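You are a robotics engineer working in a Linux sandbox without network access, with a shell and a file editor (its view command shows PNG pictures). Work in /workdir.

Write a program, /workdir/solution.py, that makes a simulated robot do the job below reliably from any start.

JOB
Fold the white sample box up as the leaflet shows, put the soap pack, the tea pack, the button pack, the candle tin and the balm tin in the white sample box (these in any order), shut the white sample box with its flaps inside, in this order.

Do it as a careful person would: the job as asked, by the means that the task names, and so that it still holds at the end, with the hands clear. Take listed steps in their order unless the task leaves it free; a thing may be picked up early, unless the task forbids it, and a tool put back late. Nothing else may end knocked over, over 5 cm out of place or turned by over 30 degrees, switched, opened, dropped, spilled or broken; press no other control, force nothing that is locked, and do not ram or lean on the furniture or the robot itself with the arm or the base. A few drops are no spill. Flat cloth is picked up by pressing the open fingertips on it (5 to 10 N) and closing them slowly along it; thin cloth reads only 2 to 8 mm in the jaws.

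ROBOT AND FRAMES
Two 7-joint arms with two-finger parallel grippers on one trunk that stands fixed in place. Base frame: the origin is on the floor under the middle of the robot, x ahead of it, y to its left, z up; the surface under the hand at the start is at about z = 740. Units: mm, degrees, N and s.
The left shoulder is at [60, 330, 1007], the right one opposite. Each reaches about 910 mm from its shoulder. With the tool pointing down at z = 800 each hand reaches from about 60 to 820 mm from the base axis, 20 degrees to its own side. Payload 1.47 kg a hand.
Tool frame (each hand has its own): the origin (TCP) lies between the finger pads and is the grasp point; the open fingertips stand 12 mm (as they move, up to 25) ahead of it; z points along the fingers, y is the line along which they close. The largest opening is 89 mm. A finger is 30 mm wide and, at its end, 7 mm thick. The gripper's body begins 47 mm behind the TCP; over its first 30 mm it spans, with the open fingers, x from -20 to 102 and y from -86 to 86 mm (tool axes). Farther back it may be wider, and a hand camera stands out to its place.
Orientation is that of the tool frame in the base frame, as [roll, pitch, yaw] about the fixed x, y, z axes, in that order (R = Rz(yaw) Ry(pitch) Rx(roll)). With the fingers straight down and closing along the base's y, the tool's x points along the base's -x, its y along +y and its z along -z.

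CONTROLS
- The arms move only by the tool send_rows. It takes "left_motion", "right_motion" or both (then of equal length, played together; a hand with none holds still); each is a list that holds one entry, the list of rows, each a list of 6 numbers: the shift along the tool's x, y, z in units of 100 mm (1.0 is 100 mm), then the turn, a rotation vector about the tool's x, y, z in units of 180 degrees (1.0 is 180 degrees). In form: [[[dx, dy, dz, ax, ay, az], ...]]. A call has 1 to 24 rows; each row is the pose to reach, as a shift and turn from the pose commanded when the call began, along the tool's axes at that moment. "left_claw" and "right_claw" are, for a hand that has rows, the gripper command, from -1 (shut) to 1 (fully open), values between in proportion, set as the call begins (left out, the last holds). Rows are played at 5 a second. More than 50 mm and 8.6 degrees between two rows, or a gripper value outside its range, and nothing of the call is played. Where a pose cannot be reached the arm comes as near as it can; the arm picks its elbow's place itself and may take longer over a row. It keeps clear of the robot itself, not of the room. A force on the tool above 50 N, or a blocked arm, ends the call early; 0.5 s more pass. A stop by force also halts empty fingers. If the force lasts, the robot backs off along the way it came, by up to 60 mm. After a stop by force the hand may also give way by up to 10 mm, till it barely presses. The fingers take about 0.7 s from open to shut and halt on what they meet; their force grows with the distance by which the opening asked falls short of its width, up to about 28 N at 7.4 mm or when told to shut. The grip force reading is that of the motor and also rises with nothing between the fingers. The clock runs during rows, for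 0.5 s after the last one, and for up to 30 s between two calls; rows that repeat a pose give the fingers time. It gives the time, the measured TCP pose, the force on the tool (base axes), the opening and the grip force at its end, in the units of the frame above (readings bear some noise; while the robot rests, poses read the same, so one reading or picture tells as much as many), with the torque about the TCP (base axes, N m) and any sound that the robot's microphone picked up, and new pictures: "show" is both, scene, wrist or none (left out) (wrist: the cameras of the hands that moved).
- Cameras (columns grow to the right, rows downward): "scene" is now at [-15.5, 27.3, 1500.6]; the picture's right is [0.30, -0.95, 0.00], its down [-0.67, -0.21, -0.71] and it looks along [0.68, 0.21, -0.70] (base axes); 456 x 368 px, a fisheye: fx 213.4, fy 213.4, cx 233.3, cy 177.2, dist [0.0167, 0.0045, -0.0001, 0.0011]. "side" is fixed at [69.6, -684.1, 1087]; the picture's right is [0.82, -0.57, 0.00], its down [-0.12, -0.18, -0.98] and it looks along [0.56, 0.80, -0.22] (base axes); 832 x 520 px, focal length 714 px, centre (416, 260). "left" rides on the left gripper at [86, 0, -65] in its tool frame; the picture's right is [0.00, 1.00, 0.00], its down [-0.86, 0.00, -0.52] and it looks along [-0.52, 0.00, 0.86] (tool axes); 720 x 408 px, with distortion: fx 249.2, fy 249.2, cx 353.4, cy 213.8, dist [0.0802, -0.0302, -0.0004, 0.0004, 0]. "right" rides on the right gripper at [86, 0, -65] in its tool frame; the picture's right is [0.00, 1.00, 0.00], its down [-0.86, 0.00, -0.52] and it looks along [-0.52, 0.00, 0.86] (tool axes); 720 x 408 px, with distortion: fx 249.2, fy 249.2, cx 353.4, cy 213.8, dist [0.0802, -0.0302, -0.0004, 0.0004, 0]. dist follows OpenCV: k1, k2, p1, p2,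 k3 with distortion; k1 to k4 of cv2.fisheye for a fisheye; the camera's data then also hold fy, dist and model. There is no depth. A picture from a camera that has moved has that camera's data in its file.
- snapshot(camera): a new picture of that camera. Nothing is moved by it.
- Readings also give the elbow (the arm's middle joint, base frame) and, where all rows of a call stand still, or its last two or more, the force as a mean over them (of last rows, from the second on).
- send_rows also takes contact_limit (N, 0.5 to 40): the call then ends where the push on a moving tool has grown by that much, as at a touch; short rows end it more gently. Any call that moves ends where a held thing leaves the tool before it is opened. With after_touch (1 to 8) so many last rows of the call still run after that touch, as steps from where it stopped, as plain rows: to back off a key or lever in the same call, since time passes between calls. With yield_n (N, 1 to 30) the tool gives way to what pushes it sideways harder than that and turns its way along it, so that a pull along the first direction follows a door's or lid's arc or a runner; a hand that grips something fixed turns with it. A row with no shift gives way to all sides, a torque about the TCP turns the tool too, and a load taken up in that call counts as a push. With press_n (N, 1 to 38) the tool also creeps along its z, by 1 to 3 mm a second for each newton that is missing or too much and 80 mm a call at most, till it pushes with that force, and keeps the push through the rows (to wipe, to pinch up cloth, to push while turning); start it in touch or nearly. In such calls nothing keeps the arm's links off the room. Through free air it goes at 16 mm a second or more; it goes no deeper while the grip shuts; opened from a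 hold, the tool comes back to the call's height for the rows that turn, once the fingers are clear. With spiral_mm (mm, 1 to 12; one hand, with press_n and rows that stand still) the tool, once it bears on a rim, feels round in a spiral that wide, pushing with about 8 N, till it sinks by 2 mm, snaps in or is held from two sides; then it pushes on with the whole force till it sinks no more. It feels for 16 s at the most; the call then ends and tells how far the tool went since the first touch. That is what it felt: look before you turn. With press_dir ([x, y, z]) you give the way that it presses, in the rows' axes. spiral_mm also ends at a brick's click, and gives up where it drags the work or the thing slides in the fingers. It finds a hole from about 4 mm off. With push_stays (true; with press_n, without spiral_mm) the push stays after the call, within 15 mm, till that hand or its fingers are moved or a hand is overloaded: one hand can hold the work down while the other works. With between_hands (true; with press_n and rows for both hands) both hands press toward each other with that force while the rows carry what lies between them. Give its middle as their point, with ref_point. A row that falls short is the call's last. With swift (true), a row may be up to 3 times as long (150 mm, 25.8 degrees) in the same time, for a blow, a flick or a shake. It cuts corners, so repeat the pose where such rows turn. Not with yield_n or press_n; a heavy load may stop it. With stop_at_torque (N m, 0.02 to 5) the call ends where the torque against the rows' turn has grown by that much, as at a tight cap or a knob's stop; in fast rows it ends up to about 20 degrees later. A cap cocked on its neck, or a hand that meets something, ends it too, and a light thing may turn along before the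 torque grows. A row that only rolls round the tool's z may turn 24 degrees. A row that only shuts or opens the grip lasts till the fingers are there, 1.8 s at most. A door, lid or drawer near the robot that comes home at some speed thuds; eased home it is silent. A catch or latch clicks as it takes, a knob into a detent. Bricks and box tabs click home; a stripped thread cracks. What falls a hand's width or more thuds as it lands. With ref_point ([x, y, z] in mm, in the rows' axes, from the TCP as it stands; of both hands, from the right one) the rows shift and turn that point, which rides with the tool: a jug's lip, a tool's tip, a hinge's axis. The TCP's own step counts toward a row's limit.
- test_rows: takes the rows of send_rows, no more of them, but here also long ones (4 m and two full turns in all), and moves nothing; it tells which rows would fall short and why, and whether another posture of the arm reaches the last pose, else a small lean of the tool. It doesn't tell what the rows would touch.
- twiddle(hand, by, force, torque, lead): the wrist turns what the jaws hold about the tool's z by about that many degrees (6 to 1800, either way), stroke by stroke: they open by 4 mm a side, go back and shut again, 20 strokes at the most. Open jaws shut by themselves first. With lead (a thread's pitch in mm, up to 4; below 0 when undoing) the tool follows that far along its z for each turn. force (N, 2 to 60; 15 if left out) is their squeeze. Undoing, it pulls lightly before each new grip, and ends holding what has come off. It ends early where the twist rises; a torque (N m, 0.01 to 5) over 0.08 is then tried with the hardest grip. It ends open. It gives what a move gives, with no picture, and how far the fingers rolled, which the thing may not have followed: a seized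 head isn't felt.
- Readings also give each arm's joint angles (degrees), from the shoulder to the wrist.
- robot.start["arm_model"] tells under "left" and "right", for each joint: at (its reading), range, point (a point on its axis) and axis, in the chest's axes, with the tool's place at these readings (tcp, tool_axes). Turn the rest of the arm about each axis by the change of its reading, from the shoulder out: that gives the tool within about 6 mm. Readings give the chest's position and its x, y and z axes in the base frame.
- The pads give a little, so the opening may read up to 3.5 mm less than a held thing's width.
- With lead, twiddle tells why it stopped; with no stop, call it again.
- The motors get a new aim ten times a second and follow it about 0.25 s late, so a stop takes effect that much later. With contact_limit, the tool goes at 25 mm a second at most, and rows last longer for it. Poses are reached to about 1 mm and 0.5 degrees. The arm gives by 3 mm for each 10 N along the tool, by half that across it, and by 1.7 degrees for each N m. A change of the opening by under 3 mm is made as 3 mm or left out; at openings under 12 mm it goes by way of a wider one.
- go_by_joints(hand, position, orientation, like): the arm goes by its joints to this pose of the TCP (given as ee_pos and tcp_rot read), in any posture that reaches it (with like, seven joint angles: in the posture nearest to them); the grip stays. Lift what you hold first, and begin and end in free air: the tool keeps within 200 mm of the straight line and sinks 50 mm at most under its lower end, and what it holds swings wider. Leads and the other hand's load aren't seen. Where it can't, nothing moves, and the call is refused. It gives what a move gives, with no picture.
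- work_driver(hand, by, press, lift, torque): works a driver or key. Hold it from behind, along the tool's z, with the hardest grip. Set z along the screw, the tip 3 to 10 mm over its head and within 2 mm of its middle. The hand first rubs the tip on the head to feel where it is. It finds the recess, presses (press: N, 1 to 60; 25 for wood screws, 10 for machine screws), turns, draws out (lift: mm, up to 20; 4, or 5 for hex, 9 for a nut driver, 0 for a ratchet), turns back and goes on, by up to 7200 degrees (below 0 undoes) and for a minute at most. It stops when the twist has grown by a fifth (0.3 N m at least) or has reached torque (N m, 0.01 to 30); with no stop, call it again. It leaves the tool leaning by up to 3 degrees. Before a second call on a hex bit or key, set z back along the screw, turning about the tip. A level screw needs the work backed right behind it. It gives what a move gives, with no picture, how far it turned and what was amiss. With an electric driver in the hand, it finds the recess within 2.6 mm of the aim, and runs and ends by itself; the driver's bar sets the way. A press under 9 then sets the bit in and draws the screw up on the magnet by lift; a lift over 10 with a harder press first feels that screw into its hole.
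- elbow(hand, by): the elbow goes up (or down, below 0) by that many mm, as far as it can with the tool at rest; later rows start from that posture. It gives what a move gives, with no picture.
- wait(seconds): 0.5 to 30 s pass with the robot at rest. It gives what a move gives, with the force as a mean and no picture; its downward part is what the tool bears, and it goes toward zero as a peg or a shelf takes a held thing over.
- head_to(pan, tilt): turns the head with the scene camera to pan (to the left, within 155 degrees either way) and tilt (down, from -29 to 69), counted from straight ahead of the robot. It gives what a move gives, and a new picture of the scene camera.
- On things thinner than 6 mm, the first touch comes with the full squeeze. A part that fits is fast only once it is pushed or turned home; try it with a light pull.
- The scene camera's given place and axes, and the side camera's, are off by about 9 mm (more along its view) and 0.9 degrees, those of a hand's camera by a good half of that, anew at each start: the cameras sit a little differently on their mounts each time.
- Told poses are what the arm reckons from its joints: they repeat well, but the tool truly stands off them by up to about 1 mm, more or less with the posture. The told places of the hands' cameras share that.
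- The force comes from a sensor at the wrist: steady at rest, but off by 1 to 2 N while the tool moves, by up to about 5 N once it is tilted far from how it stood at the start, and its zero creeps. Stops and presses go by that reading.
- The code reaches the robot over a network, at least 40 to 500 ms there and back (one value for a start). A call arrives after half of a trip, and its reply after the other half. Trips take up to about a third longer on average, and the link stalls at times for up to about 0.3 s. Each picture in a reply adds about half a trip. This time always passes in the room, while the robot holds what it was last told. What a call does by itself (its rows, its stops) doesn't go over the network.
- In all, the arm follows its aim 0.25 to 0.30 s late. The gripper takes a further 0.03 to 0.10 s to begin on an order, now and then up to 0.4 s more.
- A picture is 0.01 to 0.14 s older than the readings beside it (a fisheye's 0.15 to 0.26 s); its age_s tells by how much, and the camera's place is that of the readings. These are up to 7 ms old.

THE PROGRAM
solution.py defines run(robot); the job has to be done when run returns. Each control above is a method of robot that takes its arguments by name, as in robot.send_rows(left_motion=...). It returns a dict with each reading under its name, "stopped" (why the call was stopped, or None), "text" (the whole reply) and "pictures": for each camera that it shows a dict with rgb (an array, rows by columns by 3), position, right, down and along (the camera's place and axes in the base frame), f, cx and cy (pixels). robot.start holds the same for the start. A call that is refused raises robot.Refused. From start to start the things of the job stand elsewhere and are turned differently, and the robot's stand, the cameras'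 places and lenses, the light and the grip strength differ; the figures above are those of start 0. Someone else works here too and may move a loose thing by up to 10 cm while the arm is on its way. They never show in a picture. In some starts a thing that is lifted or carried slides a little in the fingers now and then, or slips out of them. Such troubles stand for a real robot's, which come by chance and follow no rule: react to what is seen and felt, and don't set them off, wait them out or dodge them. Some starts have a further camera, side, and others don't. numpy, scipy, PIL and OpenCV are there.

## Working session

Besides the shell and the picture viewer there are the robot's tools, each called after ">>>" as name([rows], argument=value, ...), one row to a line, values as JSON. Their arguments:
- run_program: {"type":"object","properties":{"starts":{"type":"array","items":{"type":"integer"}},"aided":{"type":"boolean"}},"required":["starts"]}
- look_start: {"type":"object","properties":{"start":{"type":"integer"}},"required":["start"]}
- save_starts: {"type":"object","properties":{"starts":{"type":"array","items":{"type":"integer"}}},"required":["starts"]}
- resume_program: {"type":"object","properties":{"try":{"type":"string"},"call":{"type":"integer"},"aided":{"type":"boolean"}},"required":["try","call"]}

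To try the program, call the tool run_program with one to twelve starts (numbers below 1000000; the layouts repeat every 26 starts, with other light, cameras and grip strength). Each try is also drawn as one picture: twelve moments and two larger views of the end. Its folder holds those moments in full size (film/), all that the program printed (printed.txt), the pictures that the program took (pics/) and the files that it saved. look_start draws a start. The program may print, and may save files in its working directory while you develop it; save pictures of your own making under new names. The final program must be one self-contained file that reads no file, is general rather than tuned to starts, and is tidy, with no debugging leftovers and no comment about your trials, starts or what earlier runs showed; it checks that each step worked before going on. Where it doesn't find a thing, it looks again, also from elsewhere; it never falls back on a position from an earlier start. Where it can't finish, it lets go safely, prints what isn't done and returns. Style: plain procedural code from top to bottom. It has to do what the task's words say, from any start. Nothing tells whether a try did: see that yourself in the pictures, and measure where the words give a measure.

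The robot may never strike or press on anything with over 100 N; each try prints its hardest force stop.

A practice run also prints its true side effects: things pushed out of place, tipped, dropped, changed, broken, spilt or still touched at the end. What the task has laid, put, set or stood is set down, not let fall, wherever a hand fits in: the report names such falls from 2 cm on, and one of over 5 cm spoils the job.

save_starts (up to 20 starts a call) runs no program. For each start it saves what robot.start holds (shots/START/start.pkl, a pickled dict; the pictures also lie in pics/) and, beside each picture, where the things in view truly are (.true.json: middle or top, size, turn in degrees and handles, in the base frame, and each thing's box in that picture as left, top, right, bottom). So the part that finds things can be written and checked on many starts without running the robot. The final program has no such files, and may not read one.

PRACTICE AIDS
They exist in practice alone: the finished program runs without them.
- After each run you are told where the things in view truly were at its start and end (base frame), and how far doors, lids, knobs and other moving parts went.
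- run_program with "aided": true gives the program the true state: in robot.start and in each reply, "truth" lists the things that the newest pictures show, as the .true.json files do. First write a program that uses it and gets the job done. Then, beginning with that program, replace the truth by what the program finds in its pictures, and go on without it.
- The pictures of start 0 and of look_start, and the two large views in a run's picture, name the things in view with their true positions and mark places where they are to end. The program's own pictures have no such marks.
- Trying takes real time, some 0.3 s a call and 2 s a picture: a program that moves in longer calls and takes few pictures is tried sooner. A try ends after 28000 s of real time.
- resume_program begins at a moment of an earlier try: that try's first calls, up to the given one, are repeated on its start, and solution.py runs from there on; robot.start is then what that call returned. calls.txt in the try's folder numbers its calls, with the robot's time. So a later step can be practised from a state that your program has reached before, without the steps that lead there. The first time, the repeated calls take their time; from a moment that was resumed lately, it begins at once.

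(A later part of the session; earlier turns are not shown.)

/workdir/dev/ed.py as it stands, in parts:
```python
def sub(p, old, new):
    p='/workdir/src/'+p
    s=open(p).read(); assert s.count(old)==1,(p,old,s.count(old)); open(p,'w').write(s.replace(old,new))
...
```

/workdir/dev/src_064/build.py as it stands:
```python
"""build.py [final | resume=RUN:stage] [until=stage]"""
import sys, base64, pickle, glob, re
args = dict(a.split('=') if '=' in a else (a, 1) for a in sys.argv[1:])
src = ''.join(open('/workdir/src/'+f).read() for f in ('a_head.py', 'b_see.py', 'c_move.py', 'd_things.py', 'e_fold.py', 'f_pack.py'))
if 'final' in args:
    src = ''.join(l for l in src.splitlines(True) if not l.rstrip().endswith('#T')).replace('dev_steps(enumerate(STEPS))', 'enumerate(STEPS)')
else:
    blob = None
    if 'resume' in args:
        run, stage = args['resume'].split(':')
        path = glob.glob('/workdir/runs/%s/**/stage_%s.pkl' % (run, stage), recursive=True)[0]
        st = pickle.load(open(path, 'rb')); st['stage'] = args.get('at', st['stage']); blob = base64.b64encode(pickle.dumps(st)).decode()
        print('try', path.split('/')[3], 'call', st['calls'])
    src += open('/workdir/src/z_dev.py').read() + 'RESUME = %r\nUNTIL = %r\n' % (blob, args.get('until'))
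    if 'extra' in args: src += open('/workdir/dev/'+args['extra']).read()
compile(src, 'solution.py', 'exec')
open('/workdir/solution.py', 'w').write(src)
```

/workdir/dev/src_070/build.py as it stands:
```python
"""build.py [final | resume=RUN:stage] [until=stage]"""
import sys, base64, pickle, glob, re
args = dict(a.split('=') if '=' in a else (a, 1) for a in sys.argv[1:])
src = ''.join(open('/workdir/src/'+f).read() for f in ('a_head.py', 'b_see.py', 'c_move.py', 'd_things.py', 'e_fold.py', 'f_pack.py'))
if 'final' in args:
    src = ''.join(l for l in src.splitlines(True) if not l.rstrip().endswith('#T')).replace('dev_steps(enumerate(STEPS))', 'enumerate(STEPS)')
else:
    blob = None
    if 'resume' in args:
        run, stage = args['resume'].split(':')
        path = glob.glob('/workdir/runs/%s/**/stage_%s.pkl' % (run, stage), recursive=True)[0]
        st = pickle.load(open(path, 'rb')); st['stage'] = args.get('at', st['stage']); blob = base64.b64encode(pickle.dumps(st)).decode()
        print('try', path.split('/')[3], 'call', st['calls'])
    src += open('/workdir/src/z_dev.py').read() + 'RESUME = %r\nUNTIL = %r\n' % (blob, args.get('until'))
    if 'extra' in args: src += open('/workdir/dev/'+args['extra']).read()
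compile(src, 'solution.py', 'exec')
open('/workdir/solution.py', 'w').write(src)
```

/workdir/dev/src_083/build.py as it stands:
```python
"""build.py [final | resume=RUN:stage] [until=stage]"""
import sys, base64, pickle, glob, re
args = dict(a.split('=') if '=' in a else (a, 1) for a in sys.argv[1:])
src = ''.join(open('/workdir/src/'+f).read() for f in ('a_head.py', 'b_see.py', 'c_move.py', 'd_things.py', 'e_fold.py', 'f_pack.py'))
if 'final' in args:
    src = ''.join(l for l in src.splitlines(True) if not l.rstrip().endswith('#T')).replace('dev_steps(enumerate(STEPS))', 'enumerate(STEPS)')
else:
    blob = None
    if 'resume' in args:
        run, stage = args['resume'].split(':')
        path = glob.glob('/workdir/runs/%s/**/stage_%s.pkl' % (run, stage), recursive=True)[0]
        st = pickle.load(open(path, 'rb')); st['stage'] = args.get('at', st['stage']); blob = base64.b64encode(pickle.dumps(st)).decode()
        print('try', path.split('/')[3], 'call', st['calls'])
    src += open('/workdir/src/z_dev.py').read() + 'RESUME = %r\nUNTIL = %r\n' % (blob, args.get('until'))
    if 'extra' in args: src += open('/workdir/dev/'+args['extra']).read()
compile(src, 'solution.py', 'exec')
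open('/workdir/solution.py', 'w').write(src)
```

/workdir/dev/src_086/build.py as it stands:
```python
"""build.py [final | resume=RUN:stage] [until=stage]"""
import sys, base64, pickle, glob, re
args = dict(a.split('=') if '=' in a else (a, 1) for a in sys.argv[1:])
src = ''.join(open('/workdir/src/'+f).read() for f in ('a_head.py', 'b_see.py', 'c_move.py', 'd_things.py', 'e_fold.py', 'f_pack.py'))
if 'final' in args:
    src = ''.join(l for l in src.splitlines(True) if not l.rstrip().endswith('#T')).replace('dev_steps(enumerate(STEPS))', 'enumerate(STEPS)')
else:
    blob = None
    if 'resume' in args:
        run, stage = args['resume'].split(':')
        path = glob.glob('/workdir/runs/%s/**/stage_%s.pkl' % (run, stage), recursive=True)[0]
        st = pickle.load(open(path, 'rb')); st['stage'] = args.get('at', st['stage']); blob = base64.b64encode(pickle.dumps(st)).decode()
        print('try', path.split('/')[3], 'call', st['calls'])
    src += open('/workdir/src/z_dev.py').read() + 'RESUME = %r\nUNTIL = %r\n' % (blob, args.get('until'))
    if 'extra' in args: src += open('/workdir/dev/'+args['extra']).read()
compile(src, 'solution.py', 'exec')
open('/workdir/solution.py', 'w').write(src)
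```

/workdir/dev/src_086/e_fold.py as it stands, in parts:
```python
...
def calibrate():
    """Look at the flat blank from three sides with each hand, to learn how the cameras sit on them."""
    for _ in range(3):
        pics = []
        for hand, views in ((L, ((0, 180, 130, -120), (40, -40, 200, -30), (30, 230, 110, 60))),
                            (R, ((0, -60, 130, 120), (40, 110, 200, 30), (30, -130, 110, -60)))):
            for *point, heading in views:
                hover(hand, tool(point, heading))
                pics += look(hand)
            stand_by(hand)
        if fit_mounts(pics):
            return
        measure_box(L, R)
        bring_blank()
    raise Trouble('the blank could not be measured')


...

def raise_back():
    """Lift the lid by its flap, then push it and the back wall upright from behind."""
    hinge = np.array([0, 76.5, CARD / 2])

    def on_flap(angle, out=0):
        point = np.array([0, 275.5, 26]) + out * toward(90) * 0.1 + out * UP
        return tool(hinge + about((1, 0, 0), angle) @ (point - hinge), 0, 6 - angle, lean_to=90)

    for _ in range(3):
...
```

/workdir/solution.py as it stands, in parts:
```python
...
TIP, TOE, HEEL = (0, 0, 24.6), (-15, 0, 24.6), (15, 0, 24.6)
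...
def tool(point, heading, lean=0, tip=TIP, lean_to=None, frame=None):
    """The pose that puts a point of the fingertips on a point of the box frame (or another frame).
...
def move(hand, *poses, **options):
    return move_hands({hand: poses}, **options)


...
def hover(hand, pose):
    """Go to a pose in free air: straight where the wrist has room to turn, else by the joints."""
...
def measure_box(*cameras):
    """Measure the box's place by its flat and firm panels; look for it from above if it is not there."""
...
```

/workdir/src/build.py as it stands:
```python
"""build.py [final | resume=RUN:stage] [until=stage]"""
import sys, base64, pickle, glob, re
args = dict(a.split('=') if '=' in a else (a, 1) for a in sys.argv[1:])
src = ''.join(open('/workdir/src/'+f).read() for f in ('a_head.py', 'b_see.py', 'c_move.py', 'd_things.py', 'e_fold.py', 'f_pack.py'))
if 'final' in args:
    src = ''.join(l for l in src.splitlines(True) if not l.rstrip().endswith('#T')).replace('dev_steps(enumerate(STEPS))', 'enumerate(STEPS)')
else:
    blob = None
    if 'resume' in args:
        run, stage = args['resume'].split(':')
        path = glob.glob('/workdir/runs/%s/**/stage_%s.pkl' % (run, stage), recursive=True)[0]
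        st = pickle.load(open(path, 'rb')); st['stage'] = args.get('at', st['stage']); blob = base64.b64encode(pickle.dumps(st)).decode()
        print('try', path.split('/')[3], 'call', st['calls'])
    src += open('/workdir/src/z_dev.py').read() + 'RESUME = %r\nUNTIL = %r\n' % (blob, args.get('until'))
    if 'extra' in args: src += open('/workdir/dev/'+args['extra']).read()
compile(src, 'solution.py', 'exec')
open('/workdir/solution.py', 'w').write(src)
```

```bash
cd /workdir/runs; for s in 82 83 84 91 92 93; do echo "#### $s"; sed -n '/== pack/,/== shut/p' 088_start$s/log.txt | grep -v '^box' | grep -B5 "located" | cut -c1-110; done; grep -n "STOP @84" -B3 -A8 088_start84/log.txt | cut -c1-120; sed -n '/== fold_lid/,/== raise/p' 088_start90/log.txt | grep -v "good\|gap" | cut -c1-120
```

```text
#### 82
soap p [ 469.5 -397.7  119.6] 0.93 err [-0.5  1.3 -0.4] right -60 0 40 @405
held 40.0 0.17
  way [ 452.2 -336.7] [ 434.9 -275.6] 8
  set down 12.5 [-0.3 -0.7  0.5]
  set down 12.5 [-0.5 -0.3  0.7]
soap p [ 436.2 -276.3   90.7] 1.00 err [ 1.2  0.7 -0.3] located 1 @419
#### 83
== pack @402 t=852 cpu 24
candle [ 568.5 -397.8    4. ] 0.99 err [ 0.5  1.2 -0. ] right -97 0 45 @409
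held 0.0 0.14
candle [ 543.2 -471.8  -30.4] 1.00 err [-5.8 13.2 -0. ] located 3 @423
#### 84
tea pa [ 371.7 -400.    29.8] 0.91 err [ 2.7  1.  -0.2] right 28 0 44 @427
held 43.2 -0.46
  way [ 437.1 -337. ] [ 502.5 -274. ] 8
  set down 11.16 [-0.1  1.   0.7]
  set down 11.16 [0.3 0.9 0.2]
tea pa [ 505.5 -274.    89.9] 1.00 err [ 2.5 -2.  -1.1] located 1 @441
#### 91
  set down 4.72 [0.2 0.4 0.5]
  set down 7.72 [0.8 0.3 0.6]
tea pa [ 498.4 -159.8   87.2] 0.69 err [-1.6 -1.8 -2.8] @442
button [ 688.7 -298.5   91.2] 1.00 err [-1.3 -0.5 -0.8] right -90 0 36 @454
held 0.0 -0.91
button [ 607.6 -311.7   91.6] 1.00 err [-0.4 -1.7  0.6] located 1 @464
#### 92
soap p [ 467.4 -403.3   53.1] 0.89 err [0.4 0.7 0.1] right -127 0 40 @456
held 40.0 -0.23
  way [ 479.5 -339.3] [ 427.5 -275.2] 8
  set down 9.07 [-0.3 -0.2  1.3]
  set down 9.07 [-0.8 -0.1  0.9]
soap p [ 426.7 -274.    89.7] 1.00 err [-0.3  1.  -0.3] located 1 @470
#### 93
soap p [ 567.6 -300.4  119. ] 0.95 err [1.6 0.6 0. ] right -61 0 40 @420
held 40.0 0.07
  way [ 497.9 -285.6] [ 428.3 -270.9] 8
  set down 12.07 [-0.3 -0.4  0.5]
  set down 12.07 [-0.6 -0.5  1.3]
soap p [ 429.7 -270.9   90.2] 1.00 err [1.7 1.1 0.2] located 1 @434
30-button [740.3 -78.8 122. ] 0.90 err [ 0.3  2.2 -1. ] right 40 15 50 @80
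31-held 49.3 0.88
32-  way [ 715.2 -189.4] [ 690 -300] 8
33:STOP @84 stopped in row 10 (right hand): the held thing left the tool; the commanded pose is now the measured one
34-  set down 12.17 [-0.   0.2  0. ]
35-button [ 715.  -285.2  -59.7] 1.00 err [ 2.   0.8 -0.7] located 1 @89
36-candle [ 691.  -398.9    3.1] 1.00 err [3.  1.1 0. ] @92
37-balm t [ 571.  -399.3    7.6] 1.00 err [ 3.   0.7 -0. ] @92
38-soap p [ 470.5 -399.9  191.4] 1.00 err [2.5 1.1 0.4] @92
39-tea pa [ 372.7 -400.1   28.1] 1.00 err [ 3.7  0.9 -1.9] @92
40-button [ 715.4 -285.9  123.9] 1.00 err [2.4 0.1 2.9] @92
41-== bring_blank @92 t=170 cpu 17
== fold_lid_flaps @317 t=640 cpu 23
  touched l [-147.7  215.1    0.1] F[-2.  0.  5.] 
  leant l [-141.1  214.6    0.4] F[-14.   0.  10.] 
  lifted l [-94.  215.5  37.1] F[-1. -0.  0.] r [ 56.2 214.6   4.9] F[ 1.  4. 29.] 
  over l [-68.2 215.   21.2] F[-1. -0.  1.] LW=4
miss @334 right 4.9 0.1 [-116.  -44.  138.   85.   53.   72.    8.] []
box [ 467.3 -131.1   -0.5] 0.93 err [ 0.3 -1.1  0.5]  @336
  seen ('wing', -1) [-4379. -2356.     0.]
  touched l [-148.5  215.7    0.1] F[0. 1. 3.] 
  leant l [-138.4  215.6    0.1] F[-14.   0.   9.] 
  lifted l [-111.6  216.3   36.8] F[-6. -0.  3.] r [ 57.6 214.4   5. ] F[ 1.  4. 30.] 
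  over l [-68.  214.6  20.6] F[-2. -2.  4.] LW=148
miss @351 right 5.4 0.2 [-114.  -44.  136.   86.   54.   72.    7.] []
box [ 465.5 -135.8   -1.2] 1.00 err [ 0.5 -1.8  0.8] LW=88 @353
  seen ('wing', -1) [    0. -1792. -5290.]
  touched r [148.8 215.5  -0.2] F[-0. -1.  4.] 
  leant r [139.8 212.6   0.1] F[12.  2. -0.] 
  lifted r [116.7 213.   38.7] F[ 6. -0.  3.] l [-54.9 213.8   2.8] F[-2.  3. 33.] 
  over r [ 67.8 215.2  20.4] F[ 3. -1.  2.] RW=149
miss @368 left 4.2 0.1 [ 114.  -32.  -88.  142.  -29.   35. -133.] []
box [ 458.  -136.7   -1.6] 0.96 err [-1.  -1.7  0.4] RW=89 @370
  seen ('wing', 1) [    0. -1586. -4219.]
  touched l [ -0.3 339.4  -0. ] F[-1.  0.  4.] 
  leant l [  0.5 331.1  -0.1] F[-2. 13.  7.] 
  lifted l [  0.1 305.8  38.4] F[-1.  5.  3.] r [  4.  150.    6.3] F[-4. -0. 31.] 
  over l [  0.2 260.7  24.9] F[-1.  2.  2.] FL=142
miss @388 right 7.3 0.4 [-77. -42. 103. 120.  69.  61.  83.] []
box [ 462.3 -144.2   -0.4] 0.98 err [ 0.3 -2.2  0.6] FL=84 @390
  seen flap [    0. -2543. -7392.]
== raise_back @390 t=802 cpu 25
```

```bash
cd /workdir/dev; python3 - <<'E'
from ed import *
sub('e_fold.py' if 'def raise_back' in open('/workdir/src/e_fold.py').read() else 'f_pack.py','''    for _ in range(3):
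        move(R, tool((0, -65, 90), -90, 20, HEEL), tool((0, -35, 7), -90, 20, HEEL), step=30)
''','''    hover(R, tool((0, -110, 120), -90))
    measure_box(R, L)
    for _ in range(3):
        move(R, tool((0, -65, 90), -90, 20, HEEL), tool((0, -35, 7), -90, 20, HEEL), step=30)
''')
E
cd ../src; python3 build.py until=raise_back resume=088_start92:raise_back; grep -n "def raise_back" -A 16 ../solution.py
```

```text
try 088_start92 call 373
1482:def raise_back():
1483-    """Lift the lid by its flap, then push it and the back wall upright from behind."""
1484-    hinge = np.array([0, 76.5, CARD / 2])
1485-
1486-    def on_flap(angle, out=0):
1487-        point = np.array([0, 275.5, 26]) + out * toward(90) * 0.1 + out * UP
1488-        return tool(hinge + about((1, 0, 0), angle) @ (point - hinge), 0, 6 - angle, lean_to=90)
1489-
1490-    hover(R, tool((0, -110, 120), -90))
1491-    measure_box(R, L)
1492-    for _ in range(3):
1493-        move(R, tool((0, -65, 90), -90, 20, HEEL), tool((0, -35, 7), -90, 20, HEEL), step=30)
1494-        pin(R, 10)
1495-        move(L, on_flap(0, 70), on_flap(0, 28), jaws=40)
1496-        move(L, on_flap(0), contact_limit=4)
1497-        set_jaws(L, 0)
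1498-        move(L, *[on_flap(a) for a in np.linspace(5, 56, 12)])
```

>>> resume_program(try="088_start92", call=373, aided=true)

```text
start 92: the program ran to its end; ended at 804 s after 27 calls; force stops 0; side effects: none; picture: runs/089_start92/film.png
truly, at the start (base frame, mm): white sample box middle [556.0, 205.0, 741.0], turned 22.0 degrees; soap pack middle [476.0, -149.0, 749.0], turned -93.0 degrees; white sample box inside top [556.0, 206.0, 743.0], turned 22.0 degrees; tea pack middle [551.0, -76.0, 749.0], turned -80.0 degrees; button pack middle [422.0, -25.0, 748.0], turned -128.0 degrees; candle tin middle [785.0, -98.0, 749.0], turned -62.0 degrees; balm tin middle [370.0, -113.0, 749.0], turned 70.0 degrees; white sample box front wall middle [595.0, 109.0, 741.0], turned to -0.0 degrees (shut 90.0, open 0.0); white sample box right side middle [661.0, 247.0, 741.0], turned to -0.0 degrees (shut 90.0, open 0.0); white sample box wall top middle [606.0, 81.0, 741.0], turned to -0.0 degrees (shut 90.0, open 0.0); white sample box right front ear middle [699.0, 152.0, 741.0], turned to -0.0 degrees (shut 90.0, open 0.0); white sample box inner wall middle [617.0, 54.0, 741.0], turned to -0.0 degrees (shut 90.0, open 0.0); white sample box back wall middle [518.0, 301.0, 741.0], turned to -0.0 degrees (shut 90.0, open 0.0); white sample box left side middle [451.0, 163.0, 741.0], turned to -0.0 degrees (shut 90.0, open 0.0); white sample box left front ear middle [490.0, 68.0, 741.0], turned to -0.0 degrees (shut 90.0, open 0.0); white sample box right back ear middle [623.0, 342.0, 741.0], turned to 0.0 degrees (shut 90.0, open 0.0)
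truly, at the end (base frame, mm): white sample box middle [465.0, -137.0, 741.0], turned 0.0 degrees; soap pack middle [467.0, -404.0, 749.0], turned -127.0 degrees; white sample box inside top [465.0, -135.0, 743.0], turned 0.0 degrees; tea pack middle [386.0, -371.0, 749.0], turned -120.0 degrees; button pack middle [566.0, -400.0, 748.0], turned -175.0 degrees; candle tin middle [685.0, -300.0, 749.0], turned -77.0 degrees; balm tin middle [682.0, -399.0, 749.0], turned 32.0 degrees; white sample box wall top middle [465.0, -210.0, 794.0], turned to 91.0 degrees (shut 90.0, open 0.0); white sample box lid flap middle [466.0, 75.0, 889.0], turned to 82.5 degrees (shut 90.0, open 0.0); white sample box inner wall middle [465.0, -206.0, 768.0], turned to 88.2 degrees (shut 90.0, open 0.0); white sample box front wall middle [465.0, -213.0, 768.0], turned to 89.5 degrees (shut 90.0, open 0.0); white sample box left front ear middle [407.0, -210.0, 768.0], turned to 89.6 degrees (shut 90.0, open 0.0); white sample box right front ear middle [522.0, -210.0, 768.0], turned to 89.6 degrees (shut 90.0, open 0.0); white sample box left side middle [378.0, -136.0, 768.0], turned to 89.3 degrees (shut 90.0, open 0.0); white sample box right side middle [552.0, -137.0, 768.0], turned to 89.6 degrees (shut 90.0, open 0.0); white sample box left back ear middle [408.0, -63.0, 768.0], turned to 89.1 degrees (shut 90.0, open 0.0)
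truly, parts that move: white sample box front wall turns from 90 (shut) to 0 (open) degrees: -0 at the start, -0 to 90 on the way, 89.5 at the end; white sample box right side turns from 90 (shut) to 0 (open) degrees: -0 at the start, -0 to 149.1 on the way, 89.6 at the end; white sample box wall top turns from 90 (shut) to 0 (open) degrees: -0 at the start, -0 to 97.1 on the way, 91 at the end; white sample box right front ear turns from 90 (shut) to 0 (open) degrees: -0 at the start, -37.2 to 150 on the way, 89.6 at the end; white sample box inner wall turns from 90 (shut) to 0 (open) degrees: -0 at the start, -0 to 109.6 on the way, 88.2 at the end; white sample box back wall turns from 90 (shut) to 0 (open) degrees: -0 at the start, -0.2 to 0.2 on the way, -0 at the end; white sample box left side turns from 90 (shut) to 0 (open) degrees: -0 at the start, -0 to 146.7 on the way, 89.3 at the end; white sample box left front ear turns from 90 (shut) to 0 (open) degrees: -0 at the start, -27.9 to 152.2 on the way, 89.6 at the end
The box is folded, packed and shut. @400
```

```bash
cd /workdir; cut -c1-140 runs/089_start92/log.txt; cd src; python3 build.py final; cd ..; python3 -c "import solution"; awk 'length>120' solution.py | wc -l; grep -c "#T\|trace\|pickle\|open(" solution.py; python3 -m pyflakes solution.py 2>&1 | head; wc -l solution.py; cp solution.py /tmp/final_090.py; rm -rf __pycache__
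```

```text
== raise_back @373 t=742 cpu 1
box [ 464.8 -136.2   -0.2] 0.93 err [-0.2 -0.2 -0.2] LS=89 RS=90 LF=90 RF=90 FW=90 WT=91 IW=88 FL=84 @376
gap 121 @383
  lifted 3.2 l [  0.1 167.6 180.8] F[-1. -0. -2.] r [  1.3 -20.8   8.2] F[-1.  2. 11.] 
gap 120 @385
  seen back [     0.  -5344.  -5605. -11877.]
back 16
  upright l [  0.4  77.7 166.8] F[0. 1. 0.] r [  1.1 -21.2   7.9] F[-1.  1.  9.] RB=88 LID=9
box [ 463.  -136.6   -0.5] 0.85 err [-2.   0.4 -0.5] LB=89 @400
  seen back [ -262.     0. -1207. -2224.  -378. -1271. -2238.]
back 36
== end @400 t=804 cpu 2
The box is folded, packed and shut.
0
0
python3.13: No module named pyflakes
1711 solution.py
```

>>> run_program(starts=[94,95,96,97,98,99,100,101,102,103,104,105])

```text
start 94: the program ran to its end; ended at 1004 s after 482 calls; force stops 0; side effects: none; picture: runs/090_start94/film.png
truly, at the start (base frame, mm): white sample box middle [522.0, 227.0, 741.0], turned 71.0 degrees; soap pack middle [562.0, -30.0, 749.0], turned 84.0 degrees; white sample box inside top [520.0, 227.0, 743.0], turned 71.0 degrees; tea pack middle [442.0, -53.0, 749.0], turned 34.0 degrees; button pack middle [729.0, -140.0, 748.0], turned 12.0 degrees; candle tin middle [708.0, 11.0, 749.0], turned 114.0 degrees; balm tin middle [575.0, -137.0, 749.0], turned 24.0 degrees; white sample box left back ear middle [388.0, 154.0, 741.0], turned to 0.0 degrees (shut 90.0, open 0.0); white sample box back wall middle [424.0, 261.0, 741.0], turned to -0.0 degrees (shut 90.0, open 0.0); white sample box left side middle [484.0, 120.0, 741.0], turned to -0.0 degrees (shut 90.0, open 0.0); white sample box left lid wing middle [295.0, 198.0, 741.0], turned to 0.0 degrees (shut 90.0, open 0.0); white sample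 box lid middle [332.0, 293.0, 741.0], turned to 0.0 degrees (shut 90.0, open 0.0); white sample box left front ear middle [581.0, 86.0, 741.0], turned to -0.0 degrees (shut 90.0, open 0.0); white sample box right back ear middle [463.0, 367.0, 741.0], turned to 0.0 degrees (shut 90.0, open 0.0); white sample box right side middle [559.0, 333.0, 741.0], turned to -0.0 degrees (shut 90.0, open 0.0); white sample box front wall middle [619.0, 192.0, 741.0], turned to -0.0 degrees (shut 90.0, open 0.0)
truly, at the end (base frame, mm): white sample box middle [467.0, -138.0, 741.0], turned 0.0 degrees; soap pack middle [412.0, -160.0, 752.0], turned -90.0 degrees; white sample box inside top [467.0, -137.0, 743.0], turned 0.0 degrees; tea pack middle [520.0, -159.0, 752.0], turned -90.0 degrees; button pack middle [462.0, -162.0, 751.0], turned 0.0 degrees; candle tin middle [432.0, -102.0, 752.0], turned 96.0 degrees; balm tin middle [500.0, -101.0, 752.0], turned -8.0 degrees; white sample box wall top middle [467.0, -212.0, 794.0], turned to 91.2 degrees (shut 90.0, open 0.0); white sample box right front ear middle [525.0, -212.0, 768.0], turned to 89.6 degrees (shut 90.0, open 0.0); white sample box lid flap middle [467.0, -203.0, 774.0], turned to 88.0 degrees (shut 90.0, open 0.0); white sample box front wall middle [467.0, -215.0, 768.0], turned to 89.5 degrees (shut 90.0, open 0.0); white sample box inner wall middle [467.0, -208.0, 768.0], turned to 88.1 degrees (shut 90.0, open 0.0); white sample box lid middle [467.0, -131.0, 795.0], turned to 91.7 degrees (shut 90.0, open 0.0); white sample box left front ear middle [410.0, -212.0, 768.0], turned to 89.6 degrees (shut 90.0, open 0.0); white sample box right lid wing middle [549.0, -135.0, 775.0], turned to 89.8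 degrees (shut 90.0, open 0.0); white sample box right side middle [554.0, -138.0, 768.0], turned to 89.5 degrees (shut 90.0, open 0.0)
truly, parts that move: white sample box left back ear turns from 90 (shut) to 0 (open) degrees: 0 at the start, -27.9 to 151.8 on the way, 90 at the end; white sample box back wall turns from 90 (shut) to 0 (open) degrees: -0 at the start, -0.2 to 90.5 on the way, 87.5 at the end; white sample box left side turns from 90 (shut) to 0 (open) degrees: -0 at the start, -0 to 146.8 on the way, 89.5 at the end; white sample box left lid wing turns from 90 (shut) to 0 (open) degrees: 0 at the start, 0 to 147.3 on the way, 88 at the end; white sample box lid turns from 90 (shut) to 0 (open) degrees: 0 at the start, -0.3 to 92.2 on the way, 91.7 at the end; white sample box left front ear turns from 90 (shut) to 0 (open) degrees: -0 at the start, -27.9 to 149.7 on the way, 89.6 at the end; white sample box right back ear turns from 90 (shut) to 0 (open) degrees: 0 at the start, -36.1 to 152.6 on the way, 90 at the end; white sample box right side turns from 90 (shut) to 0 (open) degrees: -0 at the start, -0 to 148.8 on the way, 89.5 at the end
The box is folded, packed and shut.

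start 95: the program ran to its end; ended at 1039 s after 512 calls; force stops 0; side effects: none; picture: runs/090_start95/film.png
truly, at the start (base frame, mm): white sample box middle [512.0, 49.0, 741.0], turned 124.0 degrees; soap pack middle [468.0, -284.0, 749.0], turned -82.0 degrees; white sample box inside top [511.0, 48.0, 743.0], turned 124.0 degrees; tea pack middle [658.0, -243.0, 749.0], turned -82.0 degrees; button pack middle [744.0, -45.0, 748.0], turned -97.0 degrees; candle tin middle [620.0, -131.0, 749.0], turned -68.0 degrees; balm tin middle [538.0, -200.0, 749.0], turned -10.0 degrees; white sample box right side middle [449.0, 143.0, 741.0], turned to -0.0 degrees (shut 90.0, open 0.0); white sample box right back ear middle [364.0, 85.0, 741.0], turned to 0.0 degrees (shut 90.0, open 0.0); white sample box back wall middle [427.0, -9.0, 741.0], turned to -0.0 degrees (shut 90.0, open 0.0); white sample box right front ear middle [534.0, 200.0, 741.0], turned to -0.0 degrees (shut 90.0, open 0.0); white sample box front wall middle [598.0, 107.0, 741.0], turned to -0.0 degrees (shut 90.0, open 0.0); white sample box left lid wing middle [400.0, -150.0, 741.0], turned to 0.0 degrees (shut 90.0, open 0.0); white sample box wall top middle [622.0, 124.0, 741.0], turned to -0.0 degrees (shut 90.0, open 0.0); white sample box right lid wing middle [285.0, 19.0, 741.0], turned to 0.0 degrees (shut 90.0, open 0.0); white sample box left side middle [576.0, -44.0, 741.0], turned to -0.0 degrees (shut 90.0, open 0.0)
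truly, at the end (base frame, mm): white sample box middle [468.0, -137.0, 741.0], turned 0.0 degrees; soap pack middle [411.0, -160.0, 752.0], turned -90.0 degrees; white sample box inside top [468.0, -135.0, 743.0], turned 0.0 degrees; tea pack middle [519.0, -160.0, 752.0], turned -90.0 degrees; button pack middle [461.0, -159.0, 751.0], turned 179.0 degrees; candle tin middle [434.0, -100.0, 752.0], turned -96.0 degrees; balm tin middle [498.0, -99.0, 752.0], turned -28.0 degrees; white sample box wall top middle [468.0, -210.0, 795.0], turned to 89.4 degrees (shut 90.0, open 0.0); white sample box lid flap middle [468.0, -202.0, 776.0], turned to 88.6 degrees (shut 90.0, open 0.0); white sample box right front ear middle [525.0, -210.0, 767.0], turned to 89.6 degrees (shut 90.0, open 0.0); white sample box front wall middle [468.0, -214.0, 768.0], turned to 89.5 degrees (shut 90.0, open 0.0); white sample box inner wall middle [468.0, -206.0, 768.0], turned to 89.8 degrees (shut 90.0, open 0.0); white sample box lid middle [469.0, -130.0, 796.0], turned to 90.9 degrees (shut 90.0, open 0.0); white sample box left front ear middle [411.0, -210.0, 768.0], turned to 89.6 degrees (shut 90.0, open 0.0); white sample box right lid wing middle [550.0, -134.0, 776.0], turned to 90.4 degrees (shut 90.0, open 0.0); white sample box right side middle [554.0, -137.0, 768.0], turned to 91.2 degrees (shut 90.0, open 0.0)
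truly, parts that move: white sample box right side turns from 90 (shut) to 0 (open) degrees: -0 at the start, -0 to 154.8 on the way, 91.2 at the end; white sample box right back ear turns from 90 (shut) to 0 (open) degrees: 0 at the start, -58.3 to 153 on the way, 89.8 at the end; white sample box back wall turns from 90 (shut) to 0 (open) degrees: -0 at the start, -0.4 to 90.5 on the way, 87.5 at the end; white sample box right front ear turns from 90 (shut) to 0 (open) degrees: -0 at the start, -58.3 to 152 on the way, 89.6 at the end; white sample box front wall turns from 90 (shut) to 0 (open) degrees: -0 at the start, -0 to 90 on the way, 89.5 at the end; white sample box left lid wing turns from 90 (shut) to 0 (open) degrees: 0 at the start, 0 to 147.2 on the way, 88 at the end; white sample box wall top turns from 90 (shut) to 0 (open) degrees: -0 at the start, -0 to 97.5 on the way, 89.4 at the end; white sample box right lid wing turns from 90 (shut) to 0 (open) degrees: 0 at the start, 0 to 151.8 on the way, 90.4 at the end
The box is folded, packed and shut.

start 96: the program ran to its end; ended at 1011 s after 490 calls; force stops 0; side effects: none; picture: runs/090_start96/film.png
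truly, at the start (base frame, mm): white sample box middle [491.0, 38.0, 741.0], turned -40.0 degrees; soap pack middle [433.0, -183.0, 749.0], turned -141.0 degrees; white sample box inside top [492.0, 39.0, 743.0], turned -40.0 degrees; tea pack middle [479.0, -310.0, 749.0], turned -139.0 degrees; button pack middle [763.0, -80.0, 748.0], turned -161.0 degrees; candle tin middle [593.0, -217.0, 749.0], turned 36.0 degrees; balm tin middle [681.0, -173.0, 749.0], turned 55.0 degrees; white sample box left side middle [404.0, 111.0, 741.0], turned to -0.0 degrees (shut 90.0, open 0.0); white sample box left back ear middle [470.0, 189.0, 741.0], turned to 0.0 degrees (shut 90.0, open 0.0); white sample box back wall middle [557.0, 117.0, 741.0], turned to -0.0 degrees (shut 90.0, open 0.0); white sample box left front ear middle [338.0, 32.0, 741.0], turned to -0.0 degrees (shut 90.0, open 0.0); white sample box front wall middle [424.0, -41.0, 741.0], turned to -0.0 degrees (shut 90.0, open 0.0); white sample box right front ear middle [511.0, -113.0, 741.0], turned to -0.0 degrees (shut 90.0, open 0.0); white sample box left lid wing middle [544.0, 260.0, 741.0], turned to 0.0 degrees (shut 90.0, open 0.0); white sample box wall top middle [405.0, -64.0, 741.0], turned to -0.0 degrees (shut 90.0, open 0.0); white sample box lid middle [620.0, 192.0, 741.0], turned to 0.0 degrees (shut 90.0, open 0.0)
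truly, at the end (base frame, mm): white sample box middle [467.0, -137.0, 741.0], turned 0.0 degrees; soap pack middle [412.0, -160.0, 752.0], turned 90.0 degrees; white sample box inside top [467.0, -135.0, 743.0], turned 0.0 degrees; tea pack middle [520.0, -156.0, 752.0], turned 91.0 degrees; button pack middle [463.0, -158.0, 751.0], turned -180.0 degrees; candle tin middle [434.0, -99.0, 752.0], turned 18.0 degrees; balm tin middle [499.0, -99.0, 752.0], turned 35.0 degrees; white sample box wall top middle [468.0, -210.0, 795.0], turned to 89.1 degrees (shut 90.0, open 0.0); white sample box right front ear middle [525.0, -210.0, 768.0], turned to 89.6 degrees (shut 90.0, open 0.0); white sample box lid flap middle [468.0, -202.0, 775.0], turned to 88.1 degrees (shut 90.0, open 0.0); white sample box front wall middle [468.0, -214.0, 768.0], turned to 89.5 degrees (shut 90.0, open 0.0); white sample box inner wall middle [468.0, -206.0, 768.0], turned to 90.1 degrees (shut 90.0, open 0.0); white sample box lid middle [467.0, -129.0, 796.0], turned to 91.5 degrees (shut 90.0, open 0.0); white sample box left front ear middle [410.0, -210.0, 768.0], turned to 89.6 degrees (shut 90.0, open 0.0); white sample box right lid wing middle [550.0, -133.0, 775.0], turned to 89.7 degrees (shut 90.0, open 0.0); white sample box right side middle [554.0, -136.0, 768.0], turned to 89.5 degrees (shut 90.0, open 0.0)
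truly, parts that move: white sample box left side turns from 90 (shut) to 0 (open) degrees: -0 at the start, -0 to 149.1 on the way, 89.6 at the end; white sample box left back ear turns from 90 (shut) to 0 (open) degrees: 0 at the start, -37.9 to 152 on the way, 90 at the end; white sample box back wall turns from 90 (shut) to 0 (open) degrees: -0 at the start, -0.2 to 90.5 on the way, 87.5 at the end; white sample box left front ear turns from 90 (shut) to 0 (open) degrees: -0 at the start, -38 to 151.8 on the way, 89.6 at the end; white sample box front wall turns from 90 (shut) to 0 (open) degrees: -0 at the start, -0 to 90 on the way, 89.5 at the end; white sample box right front ear turns from 90 (shut) to 0 (open) degrees: -0 at the start, -27.1 to 149.3 on the way, 89.6 at the end; white sample box left lid wing turns from 90 (shut) to 0 (open) degrees: 0 at the start, 0 to 150.1 on the way, 89.3 at the end; white sample box wall top turns from 90 (shut) to 0 (open) degrees: -0 at the start, -0 to 94.8 on the way, 89.1 at the end
The box is folded, packed and shut.

start 97: the program ran to its end; ended at 1169 s after 538 calls; force stops 0; side effects: none; picture: runs/090_start97/film.png
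truly, at the start (base frame, mm): white sample box middle [512.0, 206.0, 741.0], turned 79.0 degrees; soap pack middle [614.0, -21.0, 749.0], turned 106.0 degrees; white sample box inside top [510.0, 206.0, 743.0], turned 79.0 degrees; tea pack middle [721.0, -146.0, 749.0], turned -15.0 degrees; button pack middle [856.0, -34.0, 748.0], turned -15.0 degrees; candle tin middle [710.0, 9.0, 749.0], turned -138.0 degrees; balm tin middle [511.0, -23.0, 749.0], turned -115.0 degrees; white sample box back wall middle [410.0, 226.0, 741.0], turned to -0.0 degrees (shut 90.0, open 0.0); white sample box right back ear middle [433.0, 337.0, 741.0], turned to 0.0 degrees (shut 90.0, open 0.0); white sample box lid middle [314.0, 245.0, 741.0], turned to -0.0 degrees (shut 90.0, open 0.0); white sample box right side middle [534.0, 317.0, 741.0], turned to -0.0 degrees (shut 90.0, open 0.0); white sample box left back ear middle [389.0, 115.0, 741.0], turned to 0.0 degrees (shut 90.0, open 0.0); white sample box right lid wing middle [331.0, 346.0, 741.0], turned to 0.0 degrees (shut 90.0, open 0.0); white sample box left side middle [490.0, 95.0, 741.0], turned to -0.0 degrees (shut 90.0, open 0.0); white sample box left lid wing middle [291.0, 146.0, 741.0], turned to 0.0 degrees (shut 90.0, open 0.0); white sample box front wall middle [613.0, 186.0, 741.0], turned to -0.0 degrees (shut 90.0, open 0.0)
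truly, at the end (base frame, mm): white sample box middle [468.0, -142.0, 741.0], turned 0.0 degrees; soap pack middle [412.0, -166.0, 752.0], turned 89.0 degrees; white sample box inside top [468.0, -141.0, 743.0], turned 0.0 degrees; tea pack middle [520.0, -166.0, 752.0], turned -91.0 degrees; button pack middle [463.0, -165.0, 751.0], turned -1.0 degrees; candle tin middle [435.0, -106.0, 752.0], turned 178.0 degrees; balm tin middle [502.0, -105.0, 752.0], turned -152.0 degrees; white sample box wall top middle [468.0, -216.0, 795.0], turned to 90.2 degrees (shut 90.0, open 0.0); white sample box right front ear middle [525.0, -216.0, 768.0], turned to 89.6 degrees (shut 90.0, open 0.0); white sample box lid flap middle [468.0, -207.0, 775.0], turned to 88.3 degrees (shut 90.0, open 0.0); white sample box front wall middle [468.0, -219.0, 768.0], turned to 89.5 degrees (shut 90.0, open 0.0); white sample box inner wall middle [468.0, -212.0, 768.0], turned to 89.0 degrees (shut 90.0, open 0.0); white sample box lid middle [468.0, -135.0, 796.0], turned to 91.3 degrees (shut 90.0, open 0.0); white sample box left front ear middle [410.0, -215.0, 768.0], turned to 89.6 degrees (shut 90.0, open 0.0); white sample box right lid wing middle [550.0, -139.0, 776.0], turned to 90.3 degrees (shut 90.0, open 0.0); white sample box right side middle [555.0, -143.0, 768.0], turned to 89.5 degrees (shut 90.0, open 0.0)
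truly, parts that move: white sample box back wall turns from 90 (shut) to 0 (open) degrees: -0 at the start, -0.2 to 90.5 on the way, 87.5 at the end; white sample box right back ear turns from 90 (shut) to 0 (open) degrees: 0 at the start, -28.7 to 151.1 on the way, 90 at the end; white sample box lid turns from 90 (shut) to 0 (open) degrees: -0 at the start, -0.4 to 91.9 on the way, 91.3 at the end; white sample box right side turns from 90 (shut) to 0 (open) degrees: -0 at the start, -0 to 147.1 on the way, 89.5 at the end; white sample box left back ear turns from 90 (shut) to 0 (open) degrees: 0 at the start, -28 to 152.6 on the way, 90 at the end; white sample box right lid wing turns from 90 (shut) to 0 (open) degrees: 0 at the start, 0 to 151.7 on the way, 90.3 at the end; white sample box left side turns from 90 (shut) to 0 (open) degrees: -0 at the start, -0 to 146.9 on the way, 89.5 at the end; white sample box left lid wing turns from 90 (shut) to 0 (open) degrees: 0 at the start, 0 to 147.3 on the way, 88 at the end
Trouble: the right hand cannot get where it has to
The box is folded, packed and shut.

start 98: the program ran to its end; ended at 1022 s after 552 calls; force stops 0; side effects: none; picture: runs/090_start98/film.png
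truly, at the start (base frame, mm): white sample box middle [644.0, 177.0, 741.0], turned 21.0 degrees; soap pack middle [541.0, -59.0, 749.0], turned -9.0 degrees; white sample box inside top [643.0, 178.0, 743.0], turned 21.0 degrees; tea pack middle [739.0, -214.0, 749.0], turned 103.0 degrees; button pack middle [777.0, -21.0, 748.0], turned 60.0 degrees; candle tin middle [733.0, -104.0, 749.0], turned 44.0 degrees; balm tin middle [639.0, -105.0, 749.0], turned -160.0 degrees; white sample box left side middle [538.0, 136.0, 741.0], turned to -0.0 degrees (shut 90.0, open 0.0); white sample box left back ear middle [501.0, 232.0, 741.0], turned to 0.0 degrees (shut 90.0, open 0.0); white sample box left front ear middle [575.0, 40.0, 741.0], turned to -0.0 degrees (shut 90.0, open 0.0); white sample box left lid wing middle [475.0, 331.0, 741.0], turned to 0.0 degrees (shut 90.0, open 0.0); white sample box back wall middle [607.0, 273.0, 741.0], turned to -0.0 degrees (shut 90.0, open 0.0); white sample box front wall middle [681.0, 80.0, 741.0], turned to -0.0 degrees (shut 90.0, open 0.0); white sample box lid middle [571.0, 365.0, 741.0], turned to 0.0 degrees (shut 90.0, open 0.0); white sample box wall top middle [692.0, 53.0, 741.0], turned to -0.0 degrees (shut 90.0, open 0.0); white sample box inner wall middle [702.0, 25.0, 741.0], turned to -0.0 degrees (shut 90.0, open 0.0)
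truly, at the end (base frame, mm): white sample box middle [468.0, 61.0, 742.0], turned 3.0 degrees; soap pack middle [566.0, -396.0, 749.0], turned -46.0 degrees; white sample box inside top [468.0, 63.0, 743.0], turned 3.0 degrees; tea pack middle [471.0, -396.0, 749.0], turned 84.0 degrees; button pack middle [685.0, -303.0, 748.0], turned 39.0 degrees; candle tin middle [366.0, -399.0, 749.0], turned 14.0 degrees; balm tin middle [684.0, -400.0, 749.0], turned 171.0 degrees; white sample box wall top middle [475.0, -48.0, 787.0], turned to 33.2 degrees (shut 90.0, open 0.0); white sample box inner wall middle [473.0, -23.0, 797.0], turned to 78.4 degrees (shut 90.0, open 0.0); white sample box left back ear middle [406.0, 131.0, 769.0], turned to 88.8 degrees (shut 90.0, open 0.0); white sample box right back ear middle [522.0, 139.0, 769.0], turned to 86.5 degrees (shut 90.0, open 0.0); white sample box left side middle [381.0, 56.0, 768.0], turned to 88.2 degrees (shut 90.0, open 0.0); white sample box right side middle [556.0, 66.0, 768.0], turned to 87.8 degrees (shut 90.0, open 0.0); white sample box left front ear middle [415.0, -17.0, 769.0], turned to 87.8 degrees (shut 90.0, open 0.0); white sample box right front ear middle [531.0, -10.0, 769.0], turned to 87.5 degrees (shut 90.0, open 0.0); white sample box front wall middle [474.0, -32.0, 763.0], turned to 52.2 degrees (shut 90.0, open 0.0)
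truly, parts that move: white sample box left side turns from 90 (shut) to 0 (open) degrees: -0 at the start, -0 to 147.8 on the way, 88.2 at the end; white sample box left back ear turns from 90 (shut) to 0 (open) degrees: 0 at the start, -32.1 to 154.4 on the way, 88.8 at the end; white sample box left front ear turns from 90 (shut) to 0 (open) degrees: -0 at the start, -32.1 to 149.9 on the way, 87.8 at the end; white sample box left lid wing turns from 90 (shut) to 0 (open) degrees: 0 at the start, 0 to 0.1 on the way, 0.1 at the end; white sample box back wall turns from 90 (shut) to 0 (open) degrees: -0 at the start, -2.4 to 2.3 on the way, -0 at the end; white sample box front wall turns from 90 (shut) to 0 (open) degrees: -0 at the start, -0 to 90.6 on the way, 52.2 at the end; white sample box lid turns from 90 (shut) to 0 (open) degrees: 0 at the start, -1.6 to 0.9 on the way, 0 at the end; white sample box wall top turns from 90 (shut) to 0 (open) degrees: -0 at the start, -0 to 59.4 on the way, 33.2 at the end
Trouble: the front wall would not roll over and lock
Trouble: the front wall would not roll over and lock
Trouble: the front wall would not roll over and lock
Not done: rolling the front wall over the ears, making room for the lid, folding the lid's wings and flap, raising the back wall, packing the five things, shutting the box

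start 99: the program ran to its end; ended at 1090 s after 509 calls; force stops 0; side effects: none; picture: runs/090_start99/film.png
truly, at the start (base frame, mm): white sample box middle [454.0, 133.0, 741.0], turned 20.0 degrees; soap pack middle [844.0, -119.0, 749.0], turned -5.0 degrees; white sample box inside top [453.0, 135.0, 743.0], turned 20.0 degrees; tea pack middle [633.0, -15.0, 749.0], turned -52.0 degrees; button pack middle [807.0, 49.0, 748.0], turned 71.0 degrees; candle tin middle [589.0, -104.0, 749.0], turned 157.0 degrees; balm tin middle [720.0, 42.0, 749.0], turned -170.0 degrees; white sample box right back ear middle [524.0, 269.0, 741.0], turned to 0.0 degrees (shut 90.0, open 0.0); white sample box right side middle [560.0, 173.0, 741.0], turned to -0.0 degrees (shut 90.0, open 0.0); white sample box back wall middle [418.0, 230.0, 741.0], turned to -0.0 degrees (shut 90.0, open 0.0); white sample box right lid wing middle [479.0, 361.0, 741.0], turned to 0.0 degrees (shut 90.0, open 0.0); white sample box right front ear middle [596.0, 76.0, 741.0], turned to -0.0 degrees (shut 90.0, open 0.0); white sample box lid middle [384.0, 322.0, 741.0], turned to 0.0 degrees (shut 90.0, open 0.0); white sample box front wall middle [490.0, 37.0, 741.0], turned to -0.0 degrees (shut 90.0, open 0.0); white sample box inner wall middle [510.0, -19.0, 741.0], turned to -0.0 degrees (shut 90.0, open 0.0); white sample box wall top middle [500.0, 9.0, 741.0], turned to -0.0 degrees (shut 90.0, open 0.0)
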